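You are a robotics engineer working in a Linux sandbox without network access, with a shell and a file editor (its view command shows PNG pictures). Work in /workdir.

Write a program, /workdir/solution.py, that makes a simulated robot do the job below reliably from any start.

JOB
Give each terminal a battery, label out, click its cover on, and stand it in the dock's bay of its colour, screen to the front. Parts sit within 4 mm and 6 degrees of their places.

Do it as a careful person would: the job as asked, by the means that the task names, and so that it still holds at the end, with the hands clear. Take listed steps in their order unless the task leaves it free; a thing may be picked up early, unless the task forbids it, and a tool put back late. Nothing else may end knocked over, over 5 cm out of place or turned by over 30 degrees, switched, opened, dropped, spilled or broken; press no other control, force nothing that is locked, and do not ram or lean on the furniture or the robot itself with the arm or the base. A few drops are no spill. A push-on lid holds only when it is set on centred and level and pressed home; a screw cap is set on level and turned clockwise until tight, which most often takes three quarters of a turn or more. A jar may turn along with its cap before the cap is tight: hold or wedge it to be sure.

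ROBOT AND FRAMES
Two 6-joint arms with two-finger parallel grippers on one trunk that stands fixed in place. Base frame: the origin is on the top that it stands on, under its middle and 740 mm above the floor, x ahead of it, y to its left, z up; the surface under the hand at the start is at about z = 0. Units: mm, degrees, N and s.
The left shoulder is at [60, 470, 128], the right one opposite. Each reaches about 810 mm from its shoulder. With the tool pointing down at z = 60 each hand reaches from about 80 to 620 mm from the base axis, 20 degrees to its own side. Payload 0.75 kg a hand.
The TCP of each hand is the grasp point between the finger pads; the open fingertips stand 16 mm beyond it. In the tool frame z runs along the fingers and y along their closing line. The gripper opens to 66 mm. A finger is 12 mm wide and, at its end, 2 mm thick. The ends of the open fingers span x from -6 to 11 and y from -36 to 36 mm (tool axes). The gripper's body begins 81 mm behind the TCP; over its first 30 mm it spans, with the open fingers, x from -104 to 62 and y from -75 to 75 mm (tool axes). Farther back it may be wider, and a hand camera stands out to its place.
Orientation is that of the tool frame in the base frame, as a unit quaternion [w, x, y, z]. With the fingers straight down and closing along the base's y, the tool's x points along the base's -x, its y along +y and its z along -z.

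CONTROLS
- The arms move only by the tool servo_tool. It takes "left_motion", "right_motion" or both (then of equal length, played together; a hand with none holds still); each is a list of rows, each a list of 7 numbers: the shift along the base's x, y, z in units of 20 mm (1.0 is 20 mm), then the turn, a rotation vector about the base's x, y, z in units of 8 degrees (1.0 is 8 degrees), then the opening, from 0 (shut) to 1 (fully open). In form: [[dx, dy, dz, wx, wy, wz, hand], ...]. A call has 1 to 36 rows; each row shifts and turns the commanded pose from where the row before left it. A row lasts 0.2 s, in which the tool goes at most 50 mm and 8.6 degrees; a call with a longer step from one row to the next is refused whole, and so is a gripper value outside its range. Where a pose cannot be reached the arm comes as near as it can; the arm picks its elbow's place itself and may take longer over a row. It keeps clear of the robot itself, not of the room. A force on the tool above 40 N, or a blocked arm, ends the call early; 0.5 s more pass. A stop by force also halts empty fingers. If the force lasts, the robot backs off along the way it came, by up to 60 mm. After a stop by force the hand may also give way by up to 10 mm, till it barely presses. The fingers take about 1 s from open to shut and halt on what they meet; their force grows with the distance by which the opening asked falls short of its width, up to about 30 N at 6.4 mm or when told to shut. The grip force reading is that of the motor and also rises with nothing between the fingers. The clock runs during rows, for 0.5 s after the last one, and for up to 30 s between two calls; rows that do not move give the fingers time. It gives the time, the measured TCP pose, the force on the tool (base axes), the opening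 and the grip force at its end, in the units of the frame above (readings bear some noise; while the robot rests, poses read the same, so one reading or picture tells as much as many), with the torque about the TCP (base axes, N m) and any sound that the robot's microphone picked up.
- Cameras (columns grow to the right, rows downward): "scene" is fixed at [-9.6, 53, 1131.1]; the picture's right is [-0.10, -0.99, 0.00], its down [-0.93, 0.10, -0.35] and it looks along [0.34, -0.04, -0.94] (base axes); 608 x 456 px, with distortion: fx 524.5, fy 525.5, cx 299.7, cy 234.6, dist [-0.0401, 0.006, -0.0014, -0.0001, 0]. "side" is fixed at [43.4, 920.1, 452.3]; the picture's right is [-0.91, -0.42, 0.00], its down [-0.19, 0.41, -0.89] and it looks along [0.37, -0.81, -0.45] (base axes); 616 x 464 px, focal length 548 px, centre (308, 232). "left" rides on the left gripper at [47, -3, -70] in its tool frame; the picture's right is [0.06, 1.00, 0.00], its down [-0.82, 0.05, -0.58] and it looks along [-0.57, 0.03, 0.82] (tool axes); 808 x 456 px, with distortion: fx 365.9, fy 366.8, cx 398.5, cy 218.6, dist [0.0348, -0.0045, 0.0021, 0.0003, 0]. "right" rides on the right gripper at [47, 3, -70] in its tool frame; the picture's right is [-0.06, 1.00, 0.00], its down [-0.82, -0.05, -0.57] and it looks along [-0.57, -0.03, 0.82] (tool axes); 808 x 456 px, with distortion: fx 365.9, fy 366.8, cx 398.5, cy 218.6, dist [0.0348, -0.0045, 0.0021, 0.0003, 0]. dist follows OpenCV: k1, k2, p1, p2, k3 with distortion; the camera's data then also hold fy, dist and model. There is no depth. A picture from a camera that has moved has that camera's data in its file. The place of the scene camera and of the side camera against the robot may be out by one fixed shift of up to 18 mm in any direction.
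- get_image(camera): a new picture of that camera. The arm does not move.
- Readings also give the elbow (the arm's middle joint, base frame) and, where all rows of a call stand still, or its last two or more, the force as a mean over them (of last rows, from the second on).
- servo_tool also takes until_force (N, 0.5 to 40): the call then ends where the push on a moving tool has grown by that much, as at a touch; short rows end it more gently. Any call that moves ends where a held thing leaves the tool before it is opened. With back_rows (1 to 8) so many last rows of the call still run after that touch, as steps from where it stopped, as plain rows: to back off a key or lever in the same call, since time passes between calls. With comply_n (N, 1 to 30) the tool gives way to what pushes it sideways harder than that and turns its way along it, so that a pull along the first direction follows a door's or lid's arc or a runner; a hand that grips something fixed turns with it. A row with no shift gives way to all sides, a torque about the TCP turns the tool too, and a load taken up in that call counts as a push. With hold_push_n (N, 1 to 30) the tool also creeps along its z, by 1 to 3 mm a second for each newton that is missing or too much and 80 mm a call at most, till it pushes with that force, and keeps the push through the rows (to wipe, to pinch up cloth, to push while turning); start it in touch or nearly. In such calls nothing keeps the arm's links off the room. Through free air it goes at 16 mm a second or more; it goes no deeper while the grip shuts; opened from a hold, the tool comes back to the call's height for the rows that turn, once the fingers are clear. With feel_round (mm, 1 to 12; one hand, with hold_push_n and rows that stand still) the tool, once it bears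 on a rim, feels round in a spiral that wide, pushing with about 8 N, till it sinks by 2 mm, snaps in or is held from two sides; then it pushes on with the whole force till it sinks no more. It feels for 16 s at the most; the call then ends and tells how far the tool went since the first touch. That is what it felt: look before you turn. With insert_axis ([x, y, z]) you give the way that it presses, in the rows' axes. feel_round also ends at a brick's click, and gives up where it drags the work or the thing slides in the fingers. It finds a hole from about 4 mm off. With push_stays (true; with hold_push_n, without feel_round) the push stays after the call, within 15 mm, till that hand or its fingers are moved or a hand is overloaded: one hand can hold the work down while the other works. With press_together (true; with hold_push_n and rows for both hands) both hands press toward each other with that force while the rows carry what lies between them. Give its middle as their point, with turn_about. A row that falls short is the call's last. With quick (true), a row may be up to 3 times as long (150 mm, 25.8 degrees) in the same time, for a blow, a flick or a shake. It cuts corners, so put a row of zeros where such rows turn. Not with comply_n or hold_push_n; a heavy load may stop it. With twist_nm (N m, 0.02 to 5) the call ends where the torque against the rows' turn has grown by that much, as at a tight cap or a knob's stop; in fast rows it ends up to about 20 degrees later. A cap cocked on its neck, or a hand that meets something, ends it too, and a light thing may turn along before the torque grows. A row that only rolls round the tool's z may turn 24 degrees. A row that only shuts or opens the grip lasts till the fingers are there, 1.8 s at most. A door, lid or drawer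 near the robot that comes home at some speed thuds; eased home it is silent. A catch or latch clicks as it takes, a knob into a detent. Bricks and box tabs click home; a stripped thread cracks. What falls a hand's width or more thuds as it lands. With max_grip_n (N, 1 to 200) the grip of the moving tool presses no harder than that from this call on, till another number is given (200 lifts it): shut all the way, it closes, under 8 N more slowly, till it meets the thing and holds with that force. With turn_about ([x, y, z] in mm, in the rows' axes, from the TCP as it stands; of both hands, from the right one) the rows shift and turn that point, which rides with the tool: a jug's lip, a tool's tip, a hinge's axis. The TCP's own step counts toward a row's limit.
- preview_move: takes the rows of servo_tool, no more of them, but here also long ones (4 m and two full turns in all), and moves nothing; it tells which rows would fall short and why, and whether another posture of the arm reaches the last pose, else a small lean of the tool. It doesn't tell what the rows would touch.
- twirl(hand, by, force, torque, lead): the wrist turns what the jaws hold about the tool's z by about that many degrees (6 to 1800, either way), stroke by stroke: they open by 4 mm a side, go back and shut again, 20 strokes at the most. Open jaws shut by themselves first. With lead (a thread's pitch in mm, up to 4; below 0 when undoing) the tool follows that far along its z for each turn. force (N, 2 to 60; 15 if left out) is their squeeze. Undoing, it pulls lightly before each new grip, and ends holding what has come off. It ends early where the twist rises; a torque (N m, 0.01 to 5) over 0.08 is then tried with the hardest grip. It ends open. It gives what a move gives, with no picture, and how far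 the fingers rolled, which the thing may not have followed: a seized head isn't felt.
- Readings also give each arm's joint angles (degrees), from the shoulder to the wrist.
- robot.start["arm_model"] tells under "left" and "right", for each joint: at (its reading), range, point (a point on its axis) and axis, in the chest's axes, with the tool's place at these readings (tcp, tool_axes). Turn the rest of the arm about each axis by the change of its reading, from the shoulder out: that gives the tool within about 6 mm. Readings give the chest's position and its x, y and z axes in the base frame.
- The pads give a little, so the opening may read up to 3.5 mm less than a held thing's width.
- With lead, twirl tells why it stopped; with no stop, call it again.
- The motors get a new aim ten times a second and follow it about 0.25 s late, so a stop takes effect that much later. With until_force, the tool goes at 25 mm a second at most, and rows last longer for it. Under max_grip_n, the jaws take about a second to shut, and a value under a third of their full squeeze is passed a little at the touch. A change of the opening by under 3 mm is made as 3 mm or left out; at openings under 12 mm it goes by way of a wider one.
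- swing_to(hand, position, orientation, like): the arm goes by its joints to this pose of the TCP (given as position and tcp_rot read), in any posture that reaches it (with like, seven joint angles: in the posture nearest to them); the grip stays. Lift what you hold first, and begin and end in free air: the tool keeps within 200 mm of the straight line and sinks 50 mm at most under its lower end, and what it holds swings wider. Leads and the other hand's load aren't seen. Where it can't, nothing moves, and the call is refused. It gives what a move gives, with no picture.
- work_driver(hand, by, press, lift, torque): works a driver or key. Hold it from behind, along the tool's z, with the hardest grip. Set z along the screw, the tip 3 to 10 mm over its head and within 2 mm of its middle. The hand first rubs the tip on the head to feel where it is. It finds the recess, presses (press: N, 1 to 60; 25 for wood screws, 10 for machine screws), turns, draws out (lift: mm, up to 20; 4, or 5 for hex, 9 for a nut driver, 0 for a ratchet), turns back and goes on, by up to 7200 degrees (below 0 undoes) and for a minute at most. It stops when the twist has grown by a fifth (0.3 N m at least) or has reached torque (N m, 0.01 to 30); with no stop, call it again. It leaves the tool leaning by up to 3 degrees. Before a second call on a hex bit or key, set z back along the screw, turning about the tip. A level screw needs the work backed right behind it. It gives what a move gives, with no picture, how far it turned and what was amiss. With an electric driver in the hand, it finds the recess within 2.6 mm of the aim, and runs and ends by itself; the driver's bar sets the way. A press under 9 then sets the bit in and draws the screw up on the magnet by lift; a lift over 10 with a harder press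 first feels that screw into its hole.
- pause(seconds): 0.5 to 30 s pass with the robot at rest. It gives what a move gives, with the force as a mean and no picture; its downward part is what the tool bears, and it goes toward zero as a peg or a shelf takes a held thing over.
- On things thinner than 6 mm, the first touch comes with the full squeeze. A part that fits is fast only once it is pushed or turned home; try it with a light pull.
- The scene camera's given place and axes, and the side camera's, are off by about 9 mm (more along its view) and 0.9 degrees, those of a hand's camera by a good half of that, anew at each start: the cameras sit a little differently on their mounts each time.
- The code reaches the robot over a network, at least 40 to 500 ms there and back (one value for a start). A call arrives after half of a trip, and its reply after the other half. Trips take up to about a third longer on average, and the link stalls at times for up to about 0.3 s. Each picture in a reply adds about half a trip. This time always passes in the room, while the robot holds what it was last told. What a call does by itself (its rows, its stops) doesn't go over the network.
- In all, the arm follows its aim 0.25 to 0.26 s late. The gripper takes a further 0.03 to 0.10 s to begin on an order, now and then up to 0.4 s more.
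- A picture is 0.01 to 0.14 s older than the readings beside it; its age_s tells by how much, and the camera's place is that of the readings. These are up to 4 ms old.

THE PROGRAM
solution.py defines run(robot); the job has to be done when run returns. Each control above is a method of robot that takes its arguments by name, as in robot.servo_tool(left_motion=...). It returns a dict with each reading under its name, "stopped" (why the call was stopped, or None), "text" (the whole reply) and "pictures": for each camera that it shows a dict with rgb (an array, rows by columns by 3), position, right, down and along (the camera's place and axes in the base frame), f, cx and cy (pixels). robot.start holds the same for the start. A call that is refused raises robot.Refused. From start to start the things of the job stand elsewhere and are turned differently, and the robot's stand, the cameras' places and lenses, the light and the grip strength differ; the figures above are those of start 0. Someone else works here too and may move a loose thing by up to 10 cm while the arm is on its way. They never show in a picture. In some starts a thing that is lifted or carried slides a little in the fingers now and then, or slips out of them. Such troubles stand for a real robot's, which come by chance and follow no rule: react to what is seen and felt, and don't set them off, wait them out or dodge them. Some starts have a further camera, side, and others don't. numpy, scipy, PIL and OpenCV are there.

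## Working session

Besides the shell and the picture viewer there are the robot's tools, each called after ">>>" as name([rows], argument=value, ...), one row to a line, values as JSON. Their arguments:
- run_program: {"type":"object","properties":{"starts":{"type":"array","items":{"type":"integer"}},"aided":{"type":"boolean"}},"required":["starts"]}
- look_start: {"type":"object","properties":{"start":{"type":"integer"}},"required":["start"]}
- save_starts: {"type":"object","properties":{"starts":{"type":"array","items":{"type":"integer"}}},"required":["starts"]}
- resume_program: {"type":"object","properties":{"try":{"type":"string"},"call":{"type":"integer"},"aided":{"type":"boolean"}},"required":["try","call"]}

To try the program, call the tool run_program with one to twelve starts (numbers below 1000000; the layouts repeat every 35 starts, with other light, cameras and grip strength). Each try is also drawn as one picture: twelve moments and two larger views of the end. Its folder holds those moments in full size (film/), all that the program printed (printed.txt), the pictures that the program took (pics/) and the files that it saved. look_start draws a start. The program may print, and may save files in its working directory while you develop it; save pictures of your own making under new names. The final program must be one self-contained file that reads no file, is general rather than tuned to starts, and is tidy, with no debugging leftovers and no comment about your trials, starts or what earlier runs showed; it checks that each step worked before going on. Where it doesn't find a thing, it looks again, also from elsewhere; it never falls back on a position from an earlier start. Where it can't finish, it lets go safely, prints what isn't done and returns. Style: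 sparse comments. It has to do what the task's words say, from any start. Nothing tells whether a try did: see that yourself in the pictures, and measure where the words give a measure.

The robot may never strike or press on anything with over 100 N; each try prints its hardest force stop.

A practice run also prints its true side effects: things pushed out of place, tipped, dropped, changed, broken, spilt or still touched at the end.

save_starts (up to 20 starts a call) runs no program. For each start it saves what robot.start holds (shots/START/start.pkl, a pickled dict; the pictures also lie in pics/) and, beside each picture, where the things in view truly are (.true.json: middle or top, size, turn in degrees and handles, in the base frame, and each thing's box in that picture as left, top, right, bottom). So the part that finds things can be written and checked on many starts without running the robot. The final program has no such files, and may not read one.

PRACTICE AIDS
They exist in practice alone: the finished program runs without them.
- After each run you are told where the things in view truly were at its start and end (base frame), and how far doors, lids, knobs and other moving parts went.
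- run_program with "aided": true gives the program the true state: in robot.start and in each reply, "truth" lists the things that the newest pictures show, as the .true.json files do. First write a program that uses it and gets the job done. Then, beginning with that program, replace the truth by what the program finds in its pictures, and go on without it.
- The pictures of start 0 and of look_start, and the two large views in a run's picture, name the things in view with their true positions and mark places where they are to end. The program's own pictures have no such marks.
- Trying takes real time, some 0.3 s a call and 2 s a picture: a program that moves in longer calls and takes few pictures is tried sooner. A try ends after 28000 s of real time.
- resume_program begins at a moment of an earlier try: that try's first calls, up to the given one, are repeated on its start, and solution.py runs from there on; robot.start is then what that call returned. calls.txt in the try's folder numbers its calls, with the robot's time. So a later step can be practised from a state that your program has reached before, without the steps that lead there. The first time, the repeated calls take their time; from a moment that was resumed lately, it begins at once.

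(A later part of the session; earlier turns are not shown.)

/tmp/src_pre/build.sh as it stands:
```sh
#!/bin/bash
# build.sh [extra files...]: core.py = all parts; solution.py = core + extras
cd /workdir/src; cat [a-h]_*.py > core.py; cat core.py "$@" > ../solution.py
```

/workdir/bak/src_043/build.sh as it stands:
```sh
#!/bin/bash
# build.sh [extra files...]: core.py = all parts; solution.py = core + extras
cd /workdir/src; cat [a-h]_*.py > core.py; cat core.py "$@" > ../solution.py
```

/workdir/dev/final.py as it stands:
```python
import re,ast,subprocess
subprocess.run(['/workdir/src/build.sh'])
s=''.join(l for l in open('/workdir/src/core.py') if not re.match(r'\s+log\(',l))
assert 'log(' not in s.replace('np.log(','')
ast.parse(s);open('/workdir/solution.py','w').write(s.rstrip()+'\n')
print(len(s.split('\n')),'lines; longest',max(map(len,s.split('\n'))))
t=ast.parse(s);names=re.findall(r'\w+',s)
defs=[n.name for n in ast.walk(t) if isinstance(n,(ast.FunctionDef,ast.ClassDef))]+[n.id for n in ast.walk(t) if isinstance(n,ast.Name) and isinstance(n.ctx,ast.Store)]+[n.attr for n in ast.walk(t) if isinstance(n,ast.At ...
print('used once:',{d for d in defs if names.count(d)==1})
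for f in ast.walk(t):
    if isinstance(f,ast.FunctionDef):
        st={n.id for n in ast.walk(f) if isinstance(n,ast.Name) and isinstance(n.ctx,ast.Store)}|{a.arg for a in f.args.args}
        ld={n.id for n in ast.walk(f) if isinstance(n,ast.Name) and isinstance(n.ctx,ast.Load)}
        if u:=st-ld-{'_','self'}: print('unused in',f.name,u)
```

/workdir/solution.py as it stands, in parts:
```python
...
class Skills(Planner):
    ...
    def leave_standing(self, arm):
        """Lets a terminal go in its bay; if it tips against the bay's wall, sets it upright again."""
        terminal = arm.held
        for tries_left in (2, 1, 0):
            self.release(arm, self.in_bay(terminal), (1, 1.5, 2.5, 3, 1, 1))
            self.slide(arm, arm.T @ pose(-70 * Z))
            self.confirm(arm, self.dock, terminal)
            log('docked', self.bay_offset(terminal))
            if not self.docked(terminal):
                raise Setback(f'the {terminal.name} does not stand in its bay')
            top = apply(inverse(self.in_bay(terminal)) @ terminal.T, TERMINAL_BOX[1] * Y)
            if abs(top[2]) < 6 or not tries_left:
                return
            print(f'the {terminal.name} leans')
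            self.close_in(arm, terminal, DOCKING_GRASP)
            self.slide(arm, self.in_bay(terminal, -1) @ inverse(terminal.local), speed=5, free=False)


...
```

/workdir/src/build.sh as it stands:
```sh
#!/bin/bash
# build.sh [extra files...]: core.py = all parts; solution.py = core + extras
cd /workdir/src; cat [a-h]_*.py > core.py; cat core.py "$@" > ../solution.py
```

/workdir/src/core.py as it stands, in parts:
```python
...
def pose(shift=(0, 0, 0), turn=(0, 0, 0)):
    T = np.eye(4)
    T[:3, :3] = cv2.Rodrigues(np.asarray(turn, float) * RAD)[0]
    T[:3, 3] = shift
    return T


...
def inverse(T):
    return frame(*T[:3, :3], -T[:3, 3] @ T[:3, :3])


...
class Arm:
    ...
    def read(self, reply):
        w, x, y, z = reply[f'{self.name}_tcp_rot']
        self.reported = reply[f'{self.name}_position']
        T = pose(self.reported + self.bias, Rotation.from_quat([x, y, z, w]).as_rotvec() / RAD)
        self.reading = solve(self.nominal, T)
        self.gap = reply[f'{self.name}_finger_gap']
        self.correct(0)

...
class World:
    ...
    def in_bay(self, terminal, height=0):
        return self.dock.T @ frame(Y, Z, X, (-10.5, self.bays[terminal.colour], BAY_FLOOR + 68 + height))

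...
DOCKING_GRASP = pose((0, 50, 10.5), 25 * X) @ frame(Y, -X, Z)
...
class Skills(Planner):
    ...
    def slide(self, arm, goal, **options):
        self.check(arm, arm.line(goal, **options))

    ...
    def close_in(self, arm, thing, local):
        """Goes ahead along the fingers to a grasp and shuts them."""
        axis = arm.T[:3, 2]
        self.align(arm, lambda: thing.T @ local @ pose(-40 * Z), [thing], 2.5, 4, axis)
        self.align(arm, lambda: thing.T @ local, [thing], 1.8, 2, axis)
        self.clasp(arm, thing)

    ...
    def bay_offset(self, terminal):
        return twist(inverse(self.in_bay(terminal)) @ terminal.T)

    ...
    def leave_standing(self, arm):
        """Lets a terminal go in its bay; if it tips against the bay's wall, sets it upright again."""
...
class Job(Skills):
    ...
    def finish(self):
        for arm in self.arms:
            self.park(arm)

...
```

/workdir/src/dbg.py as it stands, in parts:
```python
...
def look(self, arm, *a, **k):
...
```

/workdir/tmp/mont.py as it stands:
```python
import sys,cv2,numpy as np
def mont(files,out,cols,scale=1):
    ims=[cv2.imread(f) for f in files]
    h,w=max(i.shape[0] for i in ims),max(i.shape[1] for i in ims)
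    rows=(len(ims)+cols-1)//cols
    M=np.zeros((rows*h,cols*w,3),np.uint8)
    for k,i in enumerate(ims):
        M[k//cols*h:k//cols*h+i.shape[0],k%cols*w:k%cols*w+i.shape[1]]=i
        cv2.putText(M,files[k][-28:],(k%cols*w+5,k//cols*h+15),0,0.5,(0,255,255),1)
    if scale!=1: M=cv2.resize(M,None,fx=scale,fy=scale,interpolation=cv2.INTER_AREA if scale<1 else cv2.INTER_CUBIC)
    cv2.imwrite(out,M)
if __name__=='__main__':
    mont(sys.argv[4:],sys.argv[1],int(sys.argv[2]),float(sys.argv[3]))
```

>>> resume_program(try="042_start1131", call=131)

```text
start 1131: the program ran to its end; ended at 279 s after 7 calls; force stops 0; side effects: none; picture: runs/046_start1131/film.png
truly, at the start (base frame, mm): red terminal middle [327.0, 275.0, 11.0], turned -92.0 degrees; battery pack middle [95.0, -199.0, 9.0], turned -178.0 degrees; yellow terminal middle [303.0, 532.0, 11.0], turned 94.0 degrees; battery pack middle [157.0, -107.0, 9.0], turned 27.0 degrees; green terminal middle [333.0, 111.0, 11.0], turned 146.0 degrees; battery pack middle [316.0, -8.0, 9.0], turned 61.0 degrees; blue terminal middle [386.0, 373.0, 11.0], turned 78.0 degrees; battery pack middle [301.0, -308.0, 9.0], turned -75.0 degrees; battery cover middle [381.0, -80.0, 6.0], turned -83.0 degrees; battery cover middle [268.0, -127.0, 6.0], turned -112.0 degrees; battery cover middle [416.0, -198.0, 6.0], turned -82.0 degrees; battery cover middle [300.0, -413.0, 6.0], turned -47.0 degrees
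truly, at the end (base frame, mm): red terminal middle [327.0, 275.0, 11.0], turned -92.0 degrees; battery pack middle [95.0, -199.0, 9.0], turned -178.0 degrees; yellow terminal middle [303.0, 532.0, 11.0], turned 94.0 degrees; battery pack middle [157.0, -107.0, 9.0], turned 27.0 degrees; green terminal middle [494.0, -7.0, 92.0], turned 90.0 degrees; battery pack middle [502.0, -7.0, 103.0], turned 90.0 degrees; blue terminal middle [386.0, 373.0, 11.0], turned 78.0 degrees; battery pack middle [301.0, -308.0, 9.0], turned -75.0 degrees; battery cover middle [511.0, -7.0, 104.0], turned -90.0 degrees; battery cover middle [268.0, -127.0, 6.0], turned -112.0 degrees; battery cover middle [416.0, -198.0, 6.0], turned -82.0 degrees; battery cover middle [300.0, -413.0, 6.0], turned -47.0 degrees; terminal leaflet middle [631.0, 397.0, 133.0], turned -91.0 degrees
leaning [-0.3  0.5  4.6  5.  -0.  -0.3] [-8.9, -11.9, 0.4]
after [-0.5 -1.3 -0.1  0.8  0.   0.3]
calls 7 wall 22 cpu 3
```

```bash
cd /workdir; ./py - <<'E'
s=open('src/t_lean.py').read()
i=s.index("    foot =")
s=s[:i]+'''    for h, dz, lean in ((-1, -2.5, 6), (1.5, -2.5, 6), (3, -3.5, 7), (-3, -3, 6), (2, -1.5, 5)):
        j.slide(arm, j.in_bay(terminal, 3) @ pose((0, 0, -1.5)) @ inverse(terminal.local), speed=3, free=False)
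        foot = j.in_bay(terminal, h) @ pose((0, -68, 21))
        j.slide(arm, foot @ pose((0, 0, dz), lean * X) @ inverse(foot) @ j.in_bay(terminal, h) @ inverse(terminal.local), speed=3, free=False)
        j.look(arm)
        print('leaning', j.bay_offset(terminal), arm.reply[name + '_contact_force'])
        j.leave_standing(arm)
        print('after', j.bay_offset(terminal))
        j.close_in(arm, terminal, DOCKING_GRASP)
    j.slide(arm, j.in_bay(terminal, -1) @ inverse(terminal.local), speed=5, free=False)
    j.leave_standing(arm)
    j.finish()
'''
open('src/t_lean.py','w').write(s)
E
src/build.sh dbg.py t_lean.py
```

```text
(no output)
```

>>> resume_program(try="042_start1131", call=131)

```text
start 1131: the program ran to its end; ended at 377 s after 69 calls; force stops 0; side effects: none; picture: runs/047_start1131/film.png
truly, at the start (base frame, mm): red terminal middle [327.0, 275.0, 11.0], turned -92.0 degrees; battery pack middle [95.0, -199.0, 9.0], turned -178.0 degrees; yellow terminal middle [303.0, 532.0, 11.0], turned 94.0 degrees; battery pack middle [157.0, -107.0, 9.0], turned 27.0 degrees; green terminal middle [333.0, 111.0, 11.0], turned 146.0 degrees; battery pack middle [316.0, -8.0, 9.0], turned 61.0 degrees; blue terminal middle [386.0, 373.0, 11.0], turned 78.0 degrees; battery pack middle [301.0, -308.0, 9.0], turned -75.0 degrees; battery cover middle [381.0, -80.0, 6.0], turned -83.0 degrees; battery cover middle [268.0, -127.0, 6.0], turned -112.0 degrees; battery cover middle [416.0, -198.0, 6.0], turned -82.0 degrees; battery cover middle [300.0, -413.0, 6.0], turned -47.0 degrees
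truly, at the end (base frame, mm): red terminal middle [327.0, 275.0, 11.0], turned -92.0 degrees; battery pack middle [95.0, -199.0, 9.0], turned -178.0 degrees; yellow terminal middle [303.0, 532.0, 11.0], turned 94.0 degrees; battery pack middle [157.0, -107.0, 9.0], turned 27.0 degrees; green terminal middle [494.0, -6.0, 92.0], turned 90.0 degrees; blue terminal middle [386.0, 373.0, 11.0], turned 78.0 degrees; battery pack middle [301.0, -308.0, 9.0], turned -75.0 degrees; battery cover middle [511.0, -6.0, 104.0], turned -90.0 degrees; battery cover middle [268.0, -127.0, 6.0], turned -112.0 degrees; battery cover middle [416.0, -198.0, 6.0], turned -82.0 degrees; battery cover middle [300.0, -413.0, 6.0], turned -47.0 degrees; terminal leaflet middle [631.0, 397.0, 133.0], turned -91.0 degrees
leaning [-0.5  1.1  4.8  5.4 -0.2 -0.4] [-8.0, -14.9, 0.3]
after [-1.1 -1.1 -0.2  0.8  0.   0.3]
leaning [-1.   0.2  4.6  5.1 -0.4 -0.4] [-9.9, -16.3, -1.0]
after [-0.8 -1.2 -0.1  0.6 -0.   0.3]
leaning [ 0.2  0.5  4.8  5.5 -0.3 -1.1] [-10.0, -14.6, -2.3]
after [-0.7 -1.1 -0.2  0.7  0.1  0.3]
leaning [ 1.1  0.3  4.8  5.3 -0.4 -0.9] [-7.6, -11.3, 0.3]
after [ 0.2 -1.1 -0.1  0.8 -0.1  0.1]
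leaning [ 0.2  0.3  4.3  4.7 -0.4 -1. ] [-8.6, -15.9, -1.6]
after [-0.8 -1.   0.1  0.7  0.1  0.2]
calls 69 wall 178 cpu 8
```

>>> resume_program(try="045_start150", call=514)

```text
start 150: the program ran to its end; ended at 1113 s after 73 calls; force stops 0; side effects: none; picture: runs/048_start150/film.png
truly, at the start (base frame, mm): red terminal middle [379.0, 235.0, 11.0], turned 90.0 degrees; battery pack middle [301.0, -151.0, 9.0], turned 60.0 degrees; yellow terminal middle [350.0, 492.0, 11.0], turned 146.0 degrees; battery pack middle [627.0, -412.0, 9.0], turned -46.0 degrees; green terminal middle [311.0, 70.0, 11.0], turned 121.0 degrees; battery pack middle [272.0, -59.0, 9.0], turned 122.0 degrees; blue terminal middle [381.0, 356.0, 11.0], turned 78.0 degrees; battery pack middle [212.0, -408.0, 9.0], turned 21.0 degrees; battery cover middle [402.0, -156.0, 6.0], turned 122.0 degrees; battery cover middle [411.0, -248.0, 6.0], turned -57.0 degrees; battery cover middle [296.0, -269.0, 6.0], turned -121.0 degrees; battery cover middle [436.0, -456.0, 6.0], turned -83.0 degrees; terminal leaflet middle [616.0, 295.0, 133.0], turned -83.0 degrees
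truly, at the end (base frame, mm): red terminal middle [495.0, 124.0, 92.0], turned 90.0 degrees; battery pack middle [502.0, 123.0, 103.0], turned 90.0 degrees; yellow terminal middle [496.0, 32.0, 92.0], turned 90.0 degrees; battery pack middle [505.0, -147.0, 103.0], turned 90.0 degrees; green terminal middle [495.0, -56.0, 92.0], turned 90.0 degrees; battery pack middle [503.0, -57.0, 103.0], turned 90.0 degrees; blue terminal middle [495.0, -146.0, 92.0], turned 90.0 degrees; battery pack middle [505.0, 32.0, 103.0], turned 90.0 degrees; battery cover middle [511.0, -56.0, 104.0], turned 90.0 degrees; battery cover middle [511.0, 124.0, 104.0], turned -90.0 degrees; battery cover middle [511.0, -146.0, 104.0], turned -90.0 degrees; battery cover middle [512.0, 32.0, 104.0], turned -90.0 degrees; terminal leaflet middle [616.0, 295.0, 133.0], turned -83.0 degrees
leaning [ 0.8 -0.   4.3  5.   0.2 -0.1] [-8.6, 13.0, 0.5]
after [ 0.5 -1.1  0.2  1.4 -0.   0.1]
leaning [-1.5  2.   5.5  5.6  0.1  0.7] [-9.7, 14.5, -0.6]
after [-0.5 -1.3  0.3  1.5  0.   0.1]
leaning [-0.4  5.2  6.2  6.2  0.2  0.6] [-8.3, 12.8, -0.3]
after [-0.3 -1.4  0.5  1.4  0.   0.1]
leaning [ 0.2  0.2  5.3  5.3 -0.   0.2] [-10.3, 15.1, 0.8]
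after [ 0.2 -1.4  0.2  1.6  0.   0.1]
leaning [-0.8  5.2  5.2  4.9 -0.  -0.1] [-8.3, 11.0, -4.7]
after [-0.6 -1.4  0.5  1.4 -0.   0.1]
calls 73 wall 135 cpu 8
```

```bash
cd /workdir; ./py - <<'E'
s=open('src/t_lean.py').read()
i=s.index("    for h, dz")
s=s[:i]+'''    j.leave_standing(arm)
    print('after', j.bay_offset(terminal))
    j.finish()
'''
open('src/t_lean.py','w').write(s)
E
src/build.sh dbg.py t_lean.py; sed -i 's/if abs(top\[2\]) < 6 or/if abs(top[2]) < -1 or/' solution.py; grep -n "abs(top" solution.py
```

```text
1510:            if abs(top[2]) < -1 or not tries_left:
```

>>> resume_program(try="045_start150", call=514)

```text
start 150: the program ran to its end; ended at 1043 s after 31 calls; force stops 0; side effects: none; picture: runs/049_start150/film.png
truly, at the start (base frame, mm): red terminal middle [379.0, 235.0, 11.0], turned 90.0 degrees; battery pack middle [301.0, -151.0, 9.0], turned 60.0 degrees; yellow terminal middle [350.0, 492.0, 11.0], turned 146.0 degrees; battery pack middle [627.0, -412.0, 9.0], turned -46.0 degrees; green terminal middle [311.0, 70.0, 11.0], turned 121.0 degrees; battery pack middle [272.0, -59.0, 9.0], turned 122.0 degrees; blue terminal middle [381.0, 356.0, 11.0], turned 78.0 degrees; battery pack middle [212.0, -408.0, 9.0], turned 21.0 degrees; battery cover middle [402.0, -156.0, 6.0], turned 122.0 degrees; battery cover middle [411.0, -248.0, 6.0], turned -57.0 degrees; battery cover middle [296.0, -269.0, 6.0], turned -121.0 degrees; battery cover middle [436.0, -456.0, 6.0], turned -83.0 degrees; terminal leaflet middle [616.0, 295.0, 133.0], turned -83.0 degrees
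truly, at the end (base frame, mm): red terminal middle [495.0, 124.0, 92.0], turned 90.0 degrees; yellow terminal middle [496.0, 34.0, 92.0], turned 90.0 degrees; green terminal middle [495.0, -56.0, 92.0], turned 90.0 degrees; blue terminal middle [495.0, -146.0, 92.0], turned 90.0 degrees; battery cover middle [511.0, -56.0, 104.0], turned 90.0 degrees; battery cover middle [511.0, 124.0, 104.0], turned -90.0 degrees; battery cover middle [511.0, -146.0, 104.0], turned -90.0 degrees; battery cover middle [512.0, 34.0, 104.0], turned -90.0 degrees; terminal leaflet middle [616.0, 295.0, 133.0], turned -83.0 degrees
the yellow terminal leans
the yellow terminal leans
after [ 0.2 -1.1  1.5  1.7  0.1  0.2]
calls 31 wall 64 cpu 4
```

```bash
cd /workdir; ./py dev/final.py; rm -rf bak/src_050; cp -r src bak/src_050; cp solution.py bak/solution_050.py; diff bak/solution_044.py solution.py
```

```text
1699 lines; longest 120
used once: set()
1299a1300,1306
>     def close_in(self, arm, thing, local):
>         """Goes ahead along the fingers to a grasp and shuts them."""
>         axis = arm.T[:3, 2]
>         self.align(arm, lambda: thing.T @ local @ pose(-40 * Z), [thing], 2.5, 4, axis)
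>         self.align(arm, lambda: thing.T @ local, [thing], 1.8, 2, axis)
>         self.clasp(arm, thing)
> 
1425,1429c1432
< 
<         def behind(distance):
<             return thing.T @ grasp.local @ pose(-distance * Z)
< 
<         self.travel(receiver, behind(80))
---
>         self.travel(receiver, thing.T @ grasp.local @ pose(-80 * Z))
1436,1439c1439
<         axis = receiver.T[:3, 2]
<         self.align(receiver, lambda: behind(40), [thing], 2.5, 4, axis)
<         self.align(receiver, lambda: behind(0), [thing], 1.8, 2, axis)
<         self.clasp(receiver, thing)
---
>         self.close_in(receiver, thing, grasp.local)
1483,1487c1483,1499
<         self.release(arm, self.in_bay(terminal), (1, 2, 1, 1.5, 1.5, 1.5))
<         self.slide(arm, arm.T @ pose(-70 * Z))
<         self.confirm(arm, self.dock, terminal)
<         if not self.docked(terminal):
<             raise Setback(f'the {terminal.name} does not stand in its bay')
---
>         self.leave_standing(arm)
> 
>     def leave_standing(self, arm):
>         """Lets a terminal go in its bay; if it tips against the bay's wall, sets it upright again."""
>         terminal = arm.held
>         for tries_left in (2, 1, 0):
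>             self.release(arm, self.in_bay(terminal), (1, 1.5, 2.5, 3, 1, 1))
>             self.slide(arm, arm.T @ pose(-70 * Z))
>             self.confirm(arm, self.dock, terminal)
>             if not self.docked(terminal):
>                 raise Setback(f'the {terminal.name} does not stand in its bay')
>             top = apply(inverse(self.in_bay(terminal)) @ terminal.T, TERMINAL_BOX[1] * Y)
>             if abs(top[2]) < 6 or not tries_left:
>                 return
>             print(f'the {terminal.name} leans')
>             self.close_in(arm, terminal, DOCKING_GRASP)
>             self.slide(arm, self.in_bay(terminal, -1) @ inverse(terminal.local), speed=5, free=False)
```

>>> run_program(starts=[160,161,162,163,164,165,166,167,168,169,170,171])

```text
start 160: the program ran to its end; ended at 761 s after 507 calls; force stops 0; side effects: none; picture: runs/050_start160/film.png
truly, at the start (base frame, mm): red terminal middle [312.0, 253.0, 11.0], turned -91.0 degrees; battery pack middle [158.0, -125.0, 9.0], turned 16.0 degrees; yellow terminal middle [262.0, 501.0, 11.0], turned -95.0 degrees; battery pack middle [433.0, -351.0, 9.0], turned 71.0 degrees; green terminal middle [266.0, 117.0, 11.0], turned -135.0 degrees; battery pack middle [308.0, -27.0, 9.0], turned 79.0 degrees; blue terminal middle [382.0, 354.0, 11.0], turned 62.0 degrees; battery pack middle [169.0, -231.0, 9.0], turned 62.0 degrees; battery cover middle [287.0, -106.0, 6.0], turned -115.0 degrees; battery cover middle [267.0, -204.0, 6.0], turned -85.0 degrees; battery cover middle [358.0, -234.0, 6.0], turned -27.0 degrees; battery cover middle [207.0, -401.0, 6.0], turned -135.0 degrees; terminal leaflet middle [581.0, 388.0, 133.0], turned -91.0 degrees
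truly, at the end (base frame, mm): red terminal middle [444.0, 172.0, 92.0], turned 90.0 degrees; battery pack middle [452.0, 173.0, 103.0], turned 90.0 degrees; yellow terminal middle [445.0, 83.0, 92.0], turned 90.0 degrees; battery pack middle [452.0, 83.0, 103.0], turned 90.0 degrees; green terminal middle [444.0, -8.0, 92.0], turned 90.0 degrees; battery pack middle [452.0, -8.0, 103.0], turned 90.0 degrees; blue terminal middle [445.0, -97.0, 92.0], turned 90.0 degrees; battery pack middle [455.0, -98.0, 103.0], turned 90.0 degrees; battery cover middle [461.0, -7.0, 104.0], turned -90.0 degrees; battery cover middle [462.0, -97.0, 104.0], turned -90.0 degrees; battery cover middle [461.0, 172.0, 104.0], turned -90.0 degrees; terminal leaflet middle [581.0, 388.0, 133.0], turned -91.0 degrees

start 161: the program ran to its end; ended at 942 s after 530 calls; force stops 0; side effects: none; picture: runs/050_start161/film.png
truly, at the start (base frame, mm): red terminal middle [330.0, 288.0, 11.0], turned 91.0 degrees; battery pack middle [260.0, 65.0, 9.0], turned 101.0 degrees; yellow terminal middle [398.0, 538.0, 11.0], turned -177.0 degrees; battery pack middle [347.0, 70.0, 9.0], turned 55.0 degrees; green terminal middle [325.0, 191.0, 11.0], turned -64.0 degrees; battery pack middle [254.0, -69.0, 9.0], turned -60.0 degrees; blue terminal middle [423.0, 404.0, 11.0], turned 88.0 degrees; battery pack middle [248.0, -454.0, 9.0], turned 153.0 degrees; battery cover middle [358.0, -87.0, 6.0], turned -165.0 degrees; battery cover middle [296.0, -175.0, 6.0], turned -94.0 degrees; battery cover middle [360.0, -271.0, 6.0], turned -66.0 degrees; battery cover middle [515.0, -291.0, 6.0], turned -59.0 degrees; terminal leaflet middle [629.0, 408.0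, 133.0], turned -90.0 degrees
truly, at the end (base frame, mm): red terminal middle [495.0, 173.0, 92.0], turned 90.0 degrees; battery pack middle [503.0, 174.0, 103.0], turned 90.0 degrees; yellow terminal middle [495.0, 84.0, 92.0], turned 90.0 degrees; battery pack middle [502.0, -7.0, 103.0], turned 90.0 degrees; green terminal middle [495.0, -8.0, 92.0], turned 90.0 degrees; battery pack middle [505.0, -98.0, 103.0], turned 90.0 degrees; blue terminal middle [495.0, -97.0, 92.0], turned 90.0 degrees; battery pack middle [505.0, 84.0, 103.0], turned 90.0 degrees; battery cover middle [512.0, -8.0, 104.0], turned -90.0 degrees; battery cover middle [512.0, 173.0, 104.0], turned -90.0 degrees; battery cover middle [512.0, 84.0, 104.0], turned -90.0 degrees; battery cover middle [511.0, -97.0, 104.0], turned -90.0 degrees; terminal leaflet middle [629.0, 408.0, 133.0], turned -90.0 degrees
left arm: stopped in row 5 (left hand): the held thing left the tool; the commanded pose is now the measured one
the battery is not where it was

start 162: the program ran to its end; ended at 846 s after 499 calls; force stops 0; side effects: none; picture: runs/050_start162/film.png
truly, at the start (base frame, mm): red terminal middle [162.0, 194.0, 11.0], turned 90.0 degrees; battery pack middle [-36.0, -259.0, 9.0], turned -10.0 degrees; yellow terminal middle [248.0, 404.0, 11.0], turned 84.0 degrees; battery pack middle [174.0, -108.0, 9.0], turned -113.0 degrees; green terminal middle [210.0, 98.0, 11.0], turned 88.0 degrees; battery pack middle [9.0, -137.0, 9.0], turned 14.0 degrees; blue terminal middle [154.0, 297.0, 11.0], turned 72.0 degrees; battery pack middle [440.0, -389.0, 9.0], turned -59.0 degrees; battery cover middle [228.0, -195.0, 6.0], turned -74.0 degrees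; battery cover middle [116.0, -250.0, 6.0], turned -102.0 degrees; battery cover middle [253.0, -398.0, 6.0], turned -79.0 degrees; battery cover middle [139.0, -350.0, 6.0], turned -124.0 degrees; terminal leaflet middle [481.0, 263.0, 133.0], turned -91.0 degrees
truly, at the end (base frame, mm): red terminal middle [345.0, 73.0, 92.0], turned 90.0 degrees; battery pack middle [352.0, -15.0, 103.0], turned 90.0 degrees; yellow terminal middle [345.0, -16.0, 92.0], turned 90.0 degrees; battery pack middle [352.0, -107.0, 103.0], turned 90.0 degrees; green terminal middle [344.0, -108.0, 92.0], turned 90.0 degrees; battery pack middle [355.0, -198.0, 103.0], turned 91.0 degrees; blue terminal middle [345.0, -198.0, 92.0], turned 91.0 degrees; battery pack middle [352.0, 73.0, 103.0], turned 90.0 degrees; battery cover middle [361.0, -108.0, 104.0], turned -90.0 degrees; battery cover middle [361.0, 73.0, 104.0], turned -90.0 degrees; battery cover middle [361.0, -198.0, 104.0], turned -89.0 degrees; battery cover middle [361.0, -16.0, 104.0], turned -90.0 degrees; terminal leaflet middle [481.0, 263.0, 133.0], turned -91.0 degrees
the cover is not where it was

start 163: the program ran to its end; ended at 953 s after 518 calls; force stops 0; side effects: none; picture: runs/050_start163/film.png
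truly, at the start (base frame, mm): red terminal middle [312.0, 161.0, 11.0], turned 176.0 degrees; battery pack middle [290.0, -46.0, 9.0], turned 101.0 degrees; yellow terminal middle [389.0, 425.0, 11.0], turned 128.0 degrees; battery pack middle [284.0, -418.0, 9.0], turned 105.0 degrees; green terminal middle [390.0, -5.0, 11.0], turned 2.0 degrees; battery pack middle [269.0, -290.0, 9.0], turned -27.0 degrees; blue terminal middle [296.0, 293.0, 11.0], turned 99.0 degrees; battery pack middle [198.0, -201.0, 9.0], turned -79.0 degrees; battery cover middle [334.0, -143.0, 6.0], turned -75.0 degrees; battery cover middle [410.0, -257.0, 6.0], turned -104.0 degrees; battery cover middle [522.0, -383.0, 6.0], turned -69.0 degrees; battery cover middle [462.0, -520.0, 6.0], turned -145.0 degrees; terminal leaflet middle [633.0, 275.0, 133.0], turned -89.0 degrees
truly, at the end (base frame, mm): red terminal middle [495.0, 72.0, 92.0], turned 90.0 degrees; battery pack middle [505.0, -108.0, 103.0], turned 91.0 degrees; yellow terminal middle [495.0, -18.0, 92.0], turned 90.0 degrees; battery pack middle [503.0, -18.0, 103.0], turned 90.0 degrees; green terminal middle [495.0, -108.0, 92.0], turned 90.0 degrees; battery pack middle [502.0, 72.0, 103.0], turned 90.0 degrees; blue terminal middle [495.0, -198.0, 92.0], turned 90.0 degrees; battery pack middle [505.0, -198.0, 103.0], turned 90.0 degrees; battery cover middle [511.0, -107.0, 104.0], turned -90.0 degrees; battery cover middle [511.0, 72.0, 104.0], turned -90.0 degrees; battery cover middle [511.0, -198.0, 104.0], turned -90.0 degrees; battery cover middle [512.0, -18.0, 104.0], turned -90.0 degrees; terminal leaflet middle [633.0, 275.0, 133.0], turned -89.0 degrees; steel roller middle [455.0, 725.0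, 24.0], turned -90.0 degrees
the green terminal is not where it was

start 164: the program ran to its end; ended at 829 s after 487 calls; force stops 0; side effects: none; picture: runs/050_start164/film.png
truly, at the start (base frame, mm): red terminal middle [336.0, 284.0, 11.0], turned 90.0 degrees; battery pack middle [213.0, -343.0, 9.0], turned 31.0 degrees; yellow terminal middle [368.0, 538.0, 11.0], turned 62.0 degrees; battery pack middle [182.0, 23.0, 9.0], turned -144.0 degrees; green terminal middle [294.0, 164.0, 11.0], turned -77.0 degrees; battery pack middle [530.0, -324.0, 9.0], turned -177.0 degrees; blue terminal middle [369.0, 397.0, 11.0], turned 63.0 degrees; battery pack middle [367.0, -464.0, 9.0], turned 106.0 degrees; battery cover middle [371.0, -61.0, 6.0], turned 104.0 degrees; battery cover middle [268.0, -152.0, 6.0], turned -90.0 degrees; battery cover middle [310.0, -234.0, 6.0], turned 142.0 degrees; battery cover middle [452.0, -274.0, 6.0], turned -128.0 degrees; terminal leaflet middle [620.0, 389.0, 133.0], turned -86.0 degrees
truly, at the end (base frame, mm): red terminal middle [495.0, 173.0, 92.0], turned 90.0 degrees; battery pack middle [505.0, -98.0, 103.0], turned 90.0 degrees; yellow terminal middle [495.0, 83.0, 92.0], turned 90.0 degrees; battery pack middle [502.0, -7.0, 103.0], turned 90.0 degrees; green terminal middle [494.0, -7.0, 92.0], turned 90.0 degrees; battery pack middle [502.0, 173.0, 103.0], turned 90.0 degrees; blue terminal middle [495.0, -97.0, 92.0], turned 90.0 degrees; battery pack middle [504.0, 83.0, 103.0], turned 89.0 degrees; battery cover middle [511.0, -7.0, 104.0], turned 90.0 degrees; battery cover middle [512.0, 173.0, 104.0], turned -90.0 degrees; battery cover middle [511.0, 83.0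, 104.0], turned 90.0 degrees; battery cover middle [511.0, -97.0, 104.0], turned -90.0 degrees; terminal leaflet middle [620.0, 389.0, 133.0], turned -86.0 degrees

start 165: the program ran to its end; ended at 743 s after 515 calls; force stops 0; side effects: none; picture: runs/050_start165/film.png
truly, at the start (base frame, mm): red terminal middle [301.0, 272.0, 11.0], turned 107.0 degrees; battery pack middle [470.0, -222.0, 9.0], turned 164.0 degrees; yellow terminal middle [213.0, 534.0, 11.0], turned 67.0 degrees; battery pack middle [302.0, -302.0, 9.0], turned -132.0 degrees; green terminal middle [255.0, 58.0, 11.0], turned -124.0 degrees; battery pack middle [217.0, -256.0, 9.0], turned 142.0 degrees; blue terminal middle [286.0, 385.0, 11.0], turned 78.0 degrees; battery pack middle [103.0, -54.0, 9.0], turned 154.0 degrees; battery cover middle [358.0, -104.0, 6.0], turned -130.0 degrees; battery cover middle [324.0, -212.0, 6.0], turned 99.0 degrees; battery cover middle [468.0, -321.0, 6.0], turned -107.0 degrees; battery cover middle [438.0, -409.0, 6.0], turned 84.0 degrees; terminal leaflet middle [637.0, 402.0, 133.0], turned -89.0 degrees
truly, at the end (base frame, mm): red terminal middle [495.0, 173.0, 92.0], turned 90.0 degrees; battery pack middle [503.0, -7.0, 103.0], turned 90.0 degrees; yellow terminal middle [495.0, 83.0, 92.0], turned 90.0 degrees; battery pack middle [503.0, 172.0, 103.0], turned 90.0 degrees; green terminal middle [496.0, -7.0, 92.0], turned 90.0 degrees; battery pack middle [505.0, 83.0, 103.0], turned 90.0 degrees; blue terminal middle [496.0, -98.0, 92.0], turned 90.0 degrees; battery pack middle [506.0, -97.0, 103.0], turned 90.0 degrees; battery cover middle [512.0, -7.0, 104.0], turned -90.0 degrees;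 battery cover middle [512.0, 173.0, 104.0], turned 90.0 degrees; battery cover middle [512.0, -98.0, 104.0], turned -90.0 degrees; battery cover middle [512.0, 83.0, 104.0], turned 90.0 degrees; terminal leaflet middle [637.0, 402.0, 133.0], turned -89.0 degrees
the cover is not where it was

start 166: the program ran to its end; ended at 670 s after 463 calls; force stops 0; side effects: none; picture: runs/050_start166/film.png
truly, at the start (base frame, mm): red terminal middle [350.0, 237.0, 11.0], turned 98.0 degrees; battery pack middle [356.0, -55.0, 9.0], turned -2.0 degrees; yellow terminal middle [317.0, 490.0, 11.0], turned 54.0 degrees; battery pack middle [233.0, -125.0, 9.0], turned -63.0 degrees; green terminal middle [310.0, 111.0, 11.0], turned 126.0 degrees; battery pack middle [118.0, -206.0, 9.0], turned 108.0 degrees; blue terminal middle [331.0, 375.0, 11.0], turned 84.0 degrees; battery pack middle [210.0, -371.0, 9.0], turned -125.0 degrees; battery cover middle [334.0, -150.0, 6.0], turned -156.0 degrees; battery cover middle [397.0, -248.0, 6.0], turned 16.0 degrees; battery cover middle [470.0, -367.0, 6.0], turned -59.0 degrees; battery cover middle [408.0, -498.0, 6.0], turned 20.0 degrees; terminal leaflet middle [625.0, 362.0, 133.0], turned -89.0 degrees
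truly, at the end (base frame, mm): red terminal middle [495.0, 124.0, 92.0], turned 90.0 degrees; battery pack middle [502.0, -56.0, 103.0], turned 90.0 degrees; yellow terminal middle [494.0, 33.0, 92.0], turned 90.0 degrees; battery pack middle [502.0, 124.0, 103.0], turned 90.0 degrees; green terminal middle [495.0, -56.0, 92.0], turned 90.0 degrees; battery pack middle [505.0, -148.0, 103.0], turned 90.0 degrees; blue terminal middle [495.0, -147.0, 92.0], turned 90.0 degrees; battery pack middle [504.0, 33.0, 103.0], turned 90.0 degrees; battery cover middle [512.0, -56.0, 104.0], turned -90.0 degrees; battery cover middle [511.0, 124.0, 104.0], turned 90.0 degrees; battery cover middle [512.0, -147.0, 104.0], turned -90.0 degrees; battery cover middle [511.0, 33.0, 104.0], turned 90.0 degrees; terminal leaflet middle [625.0, 362.0, 133.0], turned -89.0 degrees
the blue terminal is not where it was

start 167: the program ran to its end; ended at 756 s after 543 calls; force stops 0; side effects: none; picture: runs/050_start167/film.png
truly, at the start (base frame, mm): red terminal middle [331.0, 241.0, 11.0], turned 82.0 degrees; battery pack middle [418.0, 88.0, 9.0], turned 178.0 degrees; yellow terminal middle [307.0, 451.0, 11.0], turned -68.0 degrees; battery pack middle [304.0, -324.0, 9.0], turned -45.0 degrees; green terminal middle [267.0, 62.0, 11.0], turned 96.0 degrees; battery pack middle [238.0, -64.0, 9.0], turned 118.0 degrees; blue terminal middle [291.0, 337.0, 11.0], turned 97.0 degrees; battery pack middle [291.0, -208.0, 9.0], turned -121.0 degrees; battery cover middle [405.0, -119.0, 6.0], turned 170.0 degrees; battery cover middle [404.0, -213.0, 6.0], turned -119.0 degrees; battery cover middle [396.0, -320.0, 6.0], turned -114.0 degrees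; battery cover middle [509.0, -417.0, 6.0], turned -52.0 degrees; terminal leaflet middle [602.0, 327.0, 133.0], turned -80.0 degrees
truly, at the end (base frame, mm): red terminal middle [495.0, 124.0, 92.0], turned 90.0 degrees; battery pack middle [502.0, 32.0, 103.0], turned 90.0 degrees; yellow terminal middle [494.0, 33.0, 92.0], turned 90.0 degrees; battery pack middle [505.0, -147.0, 103.0], turned 90.0 degrees; green terminal middle [494.0, -58.0, 92.0], turned 90.0 degrees; battery pack middle [502.0, -58.0, 103.0], turned 90.0 degrees; blue terminal middle [495.0, -146.0, 92.0], turned 90.0 degrees; battery pack middle [503.0, 124.0, 103.0], turned 90.0 degrees; battery cover middle [511.0, -58.0, 104.0], turned 90.0 degrees; battery cover middle [512.0, 124.0, 104.0], turned -90.0 degrees; battery cover middle [512.0, -146.0, 104.0], turned -90.0 degrees; battery cover middle [511.0, 33.0, 104.0], turned -90.0 degrees; terminal leaflet middle [602.0, 327.0, 133.0], turned -80.0 degrees

start 168: the program ran to its end; ended at 937 s after 555 calls; force stops 0; side effects: none; picture: runs/050_start168/film.png
truly, at the start (base frame, mm): red terminal middle [267.0, 289.0, 11.0], turned 85.0 degrees; battery pack middle [190.0, 32.0, 9.0], turned 98.0 degrees; yellow terminal middle [286.0, 560.0, 11.0], turned 104.0 degrees; battery pack middle [262.0, -249.0, 9.0], turned -86.0 degrees; green terminal middle [347.0, 141.0, 11.0], turned 80.0 degrees; battery pack middle [287.0, -49.0, 9.0], turned -26.0 degrees; blue terminal middle [387.0, 423.0, 11.0], turned -178.0 degrees; battery pack middle [166.0, -124.0, 9.0], turned -79.0 degrees; battery cover middle [390.0, -10.0, 6.0], turned 97.0 degrees; battery cover middle [332.0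, -146.0, 6.0], turned -27.0 degrees; battery cover middle [445.0, -249.0, 6.0], turned 24.0 degrees; battery cover middle [410.0, -410.0, 6.0], turned 128.0 degrees; terminal leaflet middle [621.0, 387.0, 133.0], turned -86.0 degrees
truly, at the end (base frame, mm): red terminal middle [495.0, 173.0, 92.0], turned 90.0 degrees; battery pack middle [503.0, 172.0, 103.0], turned 90.0 degrees; yellow terminal middle [495.0, 83.0, 92.0], turned 90.0 degrees; battery pack middle [505.0, 83.0, 103.0], turned 90.0 degrees; green terminal middle [494.0, -7.0, 92.0], turned 90.0 degrees; battery pack middle [502.0, -6.0, 103.0], turned 90.0 degrees; blue terminal middle [495.0, -96.0, 92.0], turned 90.0 degrees; battery pack middle [505.0, -97.0, 103.0], turned 90.0 degrees; battery cover middle [511.0, -7.0, 104.0], turned 90.0 degrees; battery cover middle [512.0, 173.0, 104.0], turned -90.0 degrees; battery cover middle [511.0, -96.0, 104.0], turned 90.0 degrees; battery cover middle [512.0, 83.0, 104.0], turned 90.0 degrees; terminal leaflet middle [621.0, 387.0, 133.0], turned -86.0 degrees
left arm: stopped in row 6 (left hand): the held thing left the tool; the commanded pose is now the measured one
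the red terminal is not where it was
right arm: stopped in row 16 (right hand): the held thing left the tool; the commanded pose is now the measured one

start 169: the program ran to its end; ended at 963 s after 638 calls; force stops 0; side effects: none; picture: runs/050_start169/film.png
truly, at the start (base frame, mm): red terminal middle [317.0, 241.0, 11.0], turned 79.0 degrees; battery pack middle [291.0, -183.0, 9.0], turned 171.0 degrees; yellow terminal middle [214.0, 430.0, 11.0], turned -1.0 degrees; battery pack middle [364.0, -44.0, 9.0], turned 88.0 degrees; green terminal middle [305.0, 88.0, 11.0], turned 87.0 degrees; battery pack middle [155.0, -185.0, 9.0], turned 113.0 degrees; blue terminal middle [432.0, 387.0, 11.0], turned 101.0 degrees; battery pack middle [239.0, -387.0, 9.0], turned 116.0 degrees; battery cover middle [383.0, -133.0, 6.0], turned 141.0 degrees; battery cover middle [419.0, -248.0, 6.0], turned -113.0 degrees; battery cover middle [268.0, -312.0, 6.0], turned -105.0 degrees; battery cover middle [358.0, -432.0, 6.0], turned 6.0 degrees; terminal leaflet middle [629.0, 328.0, 133.0], turned -88.0 degrees
truly, at the end (base frame, mm): red terminal middle [495.0, 124.0, 92.0], turned 90.0 degrees; battery pack middle [502.0, 124.0, 103.0], turned 90.0 degrees; yellow terminal middle [495.0, 33.0, 92.0], turned 90.0 degrees; battery pack middle [502.0, -57.0, 103.0], turned 90.0 degrees; green terminal middle [495.0, -57.0, 92.0], turned 90.0 degrees; battery pack middle [502.0, 34.0, 103.0], turned 90.0 degrees; blue terminal middle [495.0, -147.0, 92.0], turned 90.0 degrees; battery pack middle [505.0, -147.0, 103.0], turned 90.0 degrees; battery cover middle [512.0, -57.0, 104.0], turned 90.0 degrees; battery cover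 middle [511.0, 124.0, 104.0], turned -90.0 degrees; battery cover middle [511.0, 33.0, 104.0], turned -90.0 degrees; battery cover middle [511.0, -147.0, 104.0], turned 90.0 degrees; terminal leaflet middle [629.0, 328.0, 133.0], turned -88.0 degrees
right arm: stopped in row 4 (right hand): the held thing left the tool; the commanded pose is now the measured one
the battery is not where it was
the battery does not go on the blue terminal

start 170: the program ran to its end; ended at 834 s after 491 calls; force stops 0; side effects: none; picture: runs/050_start170/film.png
truly, at the start (base frame, mm): red terminal middle [360.0, 222.0, 11.0], turned 85.0 degrees; battery pack middle [381.0, -92.0, 9.0], turned 138.0 degrees; yellow terminal middle [208.0, 338.0, 11.0], turned 169.0 degrees; battery pack middle [191.0, -158.0, 9.0], turned -122.0 degrees; green terminal middle [312.0, 0.0, 11.0], turned -104.0 degrees; battery pack middle [304.0, -135.0, 9.0], turned -98.0 degrees; blue terminal middle [345.0, 347.0, 11.0], turned 117.0 degrees; battery pack middle [257.0, -386.0, 9.0], turned -114.0 degrees; battery cover middle [406.0, -169.0, 6.0], turned -86.0 degrees; battery cover middle [326.0, -250.0, 6.0], turned -102.0 degrees; battery cover middle [464.0, -371.0, 6.0], turned -53.0 degrees; battery cover middle [337.0, -463.0, 6.0], turned -3.0 degrees; terminal leaflet middle [627.0, 312.0, 133.0], turned -87.0 degrees
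truly, at the end (base frame, mm): red terminal middle [495.0, 124.0, 92.0], turned 90.0 degrees; battery pack middle [502.0, -57.0, 103.0], turned 90.0 degrees; yellow terminal middle [495.0, 33.0, 92.0], turned 90.0 degrees; battery pack middle [502.0, 33.0, 103.0], turned 90.0 degrees; green terminal middle [494.0, -58.0, 92.0], turned 90.0 degrees; battery pack middle [503.0, 124.0, 103.0], turned 90.0 degrees; blue terminal middle [494.0, -147.0, 92.0], turned 90.0 degrees; battery pack middle [505.0, -148.0, 103.0], turned 90.0 degrees; battery cover middle [511.0, -58.0, 104.0], turned -90.0 degrees; battery cover middle [512.0, 124.0, 104.0], turned -90.0 degrees; battery cover middle [511.0, 33.0, 104.0], turned -90.0 degrees; battery cover middle [511.0, -147.0, 104.0], turned 90.0 degrees; terminal leaflet middle [627.0, 312.0, 133.0], turned -87.0 degrees
the yellow terminal is not where it was

start 171: the program ran to its end; ended at 749 s after 513 calls; force stops 0; side effects: none; picture: runs/050_start171/film.png
truly, at the start (base frame, mm): red terminal middle [252.0, 134.0, 11.0], turned 86.0 degrees; battery pack middle [416.0, -339.0, 9.0], turned -159.0 degrees; yellow terminal middle [247.0, 402.0, 11.0], turned 118.0 degrees; battery pack middle [171.0, -285.0, 9.0], turned 163.0 degrees; green terminal middle [262.0, -22.0, 11.0], turned -4.0 degrees; battery pack middle [210.0, -199.0, 9.0], turned 142.0 degrees; blue terminal middle [223.0, 244.0, 11.0], turned 108.0 degrees; battery pack middle [257.0, -551.0, 9.0], turned 129.0 degrees; battery cover middle [314.0, -201.0, 6.0], turned 161.0 degrees; battery cover middle [274.0, -298.0, 6.0], turned -64.0 degrees; battery cover middle [272.0, -407.0, 6.0], turned -92.0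 degrees; battery cover middle [377.0, -509.0, 6.0], turned -75.0 degrees; terminal leaflet middle [536.0, 268.0, 133.0], turned -88.0 degrees
truly, at the end (base frame, mm): red terminal middle [395.0, 74.0, 92.0], turned 90.0 degrees; battery pack middle [402.0, 73.0, 103.0], turned 90.0 degrees; yellow terminal middle [395.0, -16.0, 92.0], turned 90.0 degrees; battery pack middle [405.0, -196.0, 103.0], turned 90.0 degrees; green terminal middle [395.0, -107.0, 92.0], turned 90.0 degrees; battery pack middle [402.0, -107.0, 103.0], turned 90.0 degrees; blue terminal middle [395.0, -196.0, 92.0], turned 90.0 degrees; battery pack middle [402.0, -17.0, 103.0], turned 90.0 degrees; battery cover middle [412.0, -16.0, 104.0], turned -90.0 degrees; battery cover middle [412.0, -107.0, 104.0], turned -90.0 degrees; battery cover middle [411.0, 74.0, 104.0], turned -90.0 degrees; battery cover middle [412.0, -196.0, 104.0], turned -90.0 degrees; terminal leaflet middle [536.0, 268.0, 133.0], turned -88.0 degrees
```

```bash
cd /workdir; ./py tmp/mont.py tmp/ends050.png 4 0.75 $(for s in $(seq 160 171); do ls runs/050_start$s/film/11_*; done); ls runs/050_start160/pics/*.png | sed 's/.*\///' | sort -n | tail -42 | tr '\n' ' '; echo; ls runs/050_start160/film runs/050_start169/film; ls runs/050_start169/pics/*.png | wc -l
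```

```text
451_right.png 453_right.png 455_right.png 458_right.png 461_right.png 463_right.png 466_right.png 468_right.png 472_right.png 474_right.png 476_right.png 478_right.png 480_right.png 482_right.png 485_right.png 488_right.png 490_right.png 493_right.png 495_right.png 497_right.png 499_right.png 504_right.png 507_right.png 509_right.png 511_right.png 513_right.png 515_right.png 518_right.png 523_left.png 525_left.png 527_left.png 529_left.png 531_left.png 533_left.png 537_left.png 540_left.png 543_left.png 545_left.png 547_left.png 549_left.png 552_left.png 555_left.png 
runs/050_start160/film:
00_0s.png
01_26s.png
02_67s.png
03_100s.png
04_126s.png
05_176s.png
06_229s.png
07_324s.png
08_407s.png
09_510s.png
10_713s.png
11_761s.png

runs/050_start169/film:
00_0s.png
01_40s.png
02_79s.png
03_118s.png
04_170s.png
05_242s.png
06_307s.png
07_425s.png
08_588s.png
09_726s.png
10_852s.png
11_963s.png
263
```

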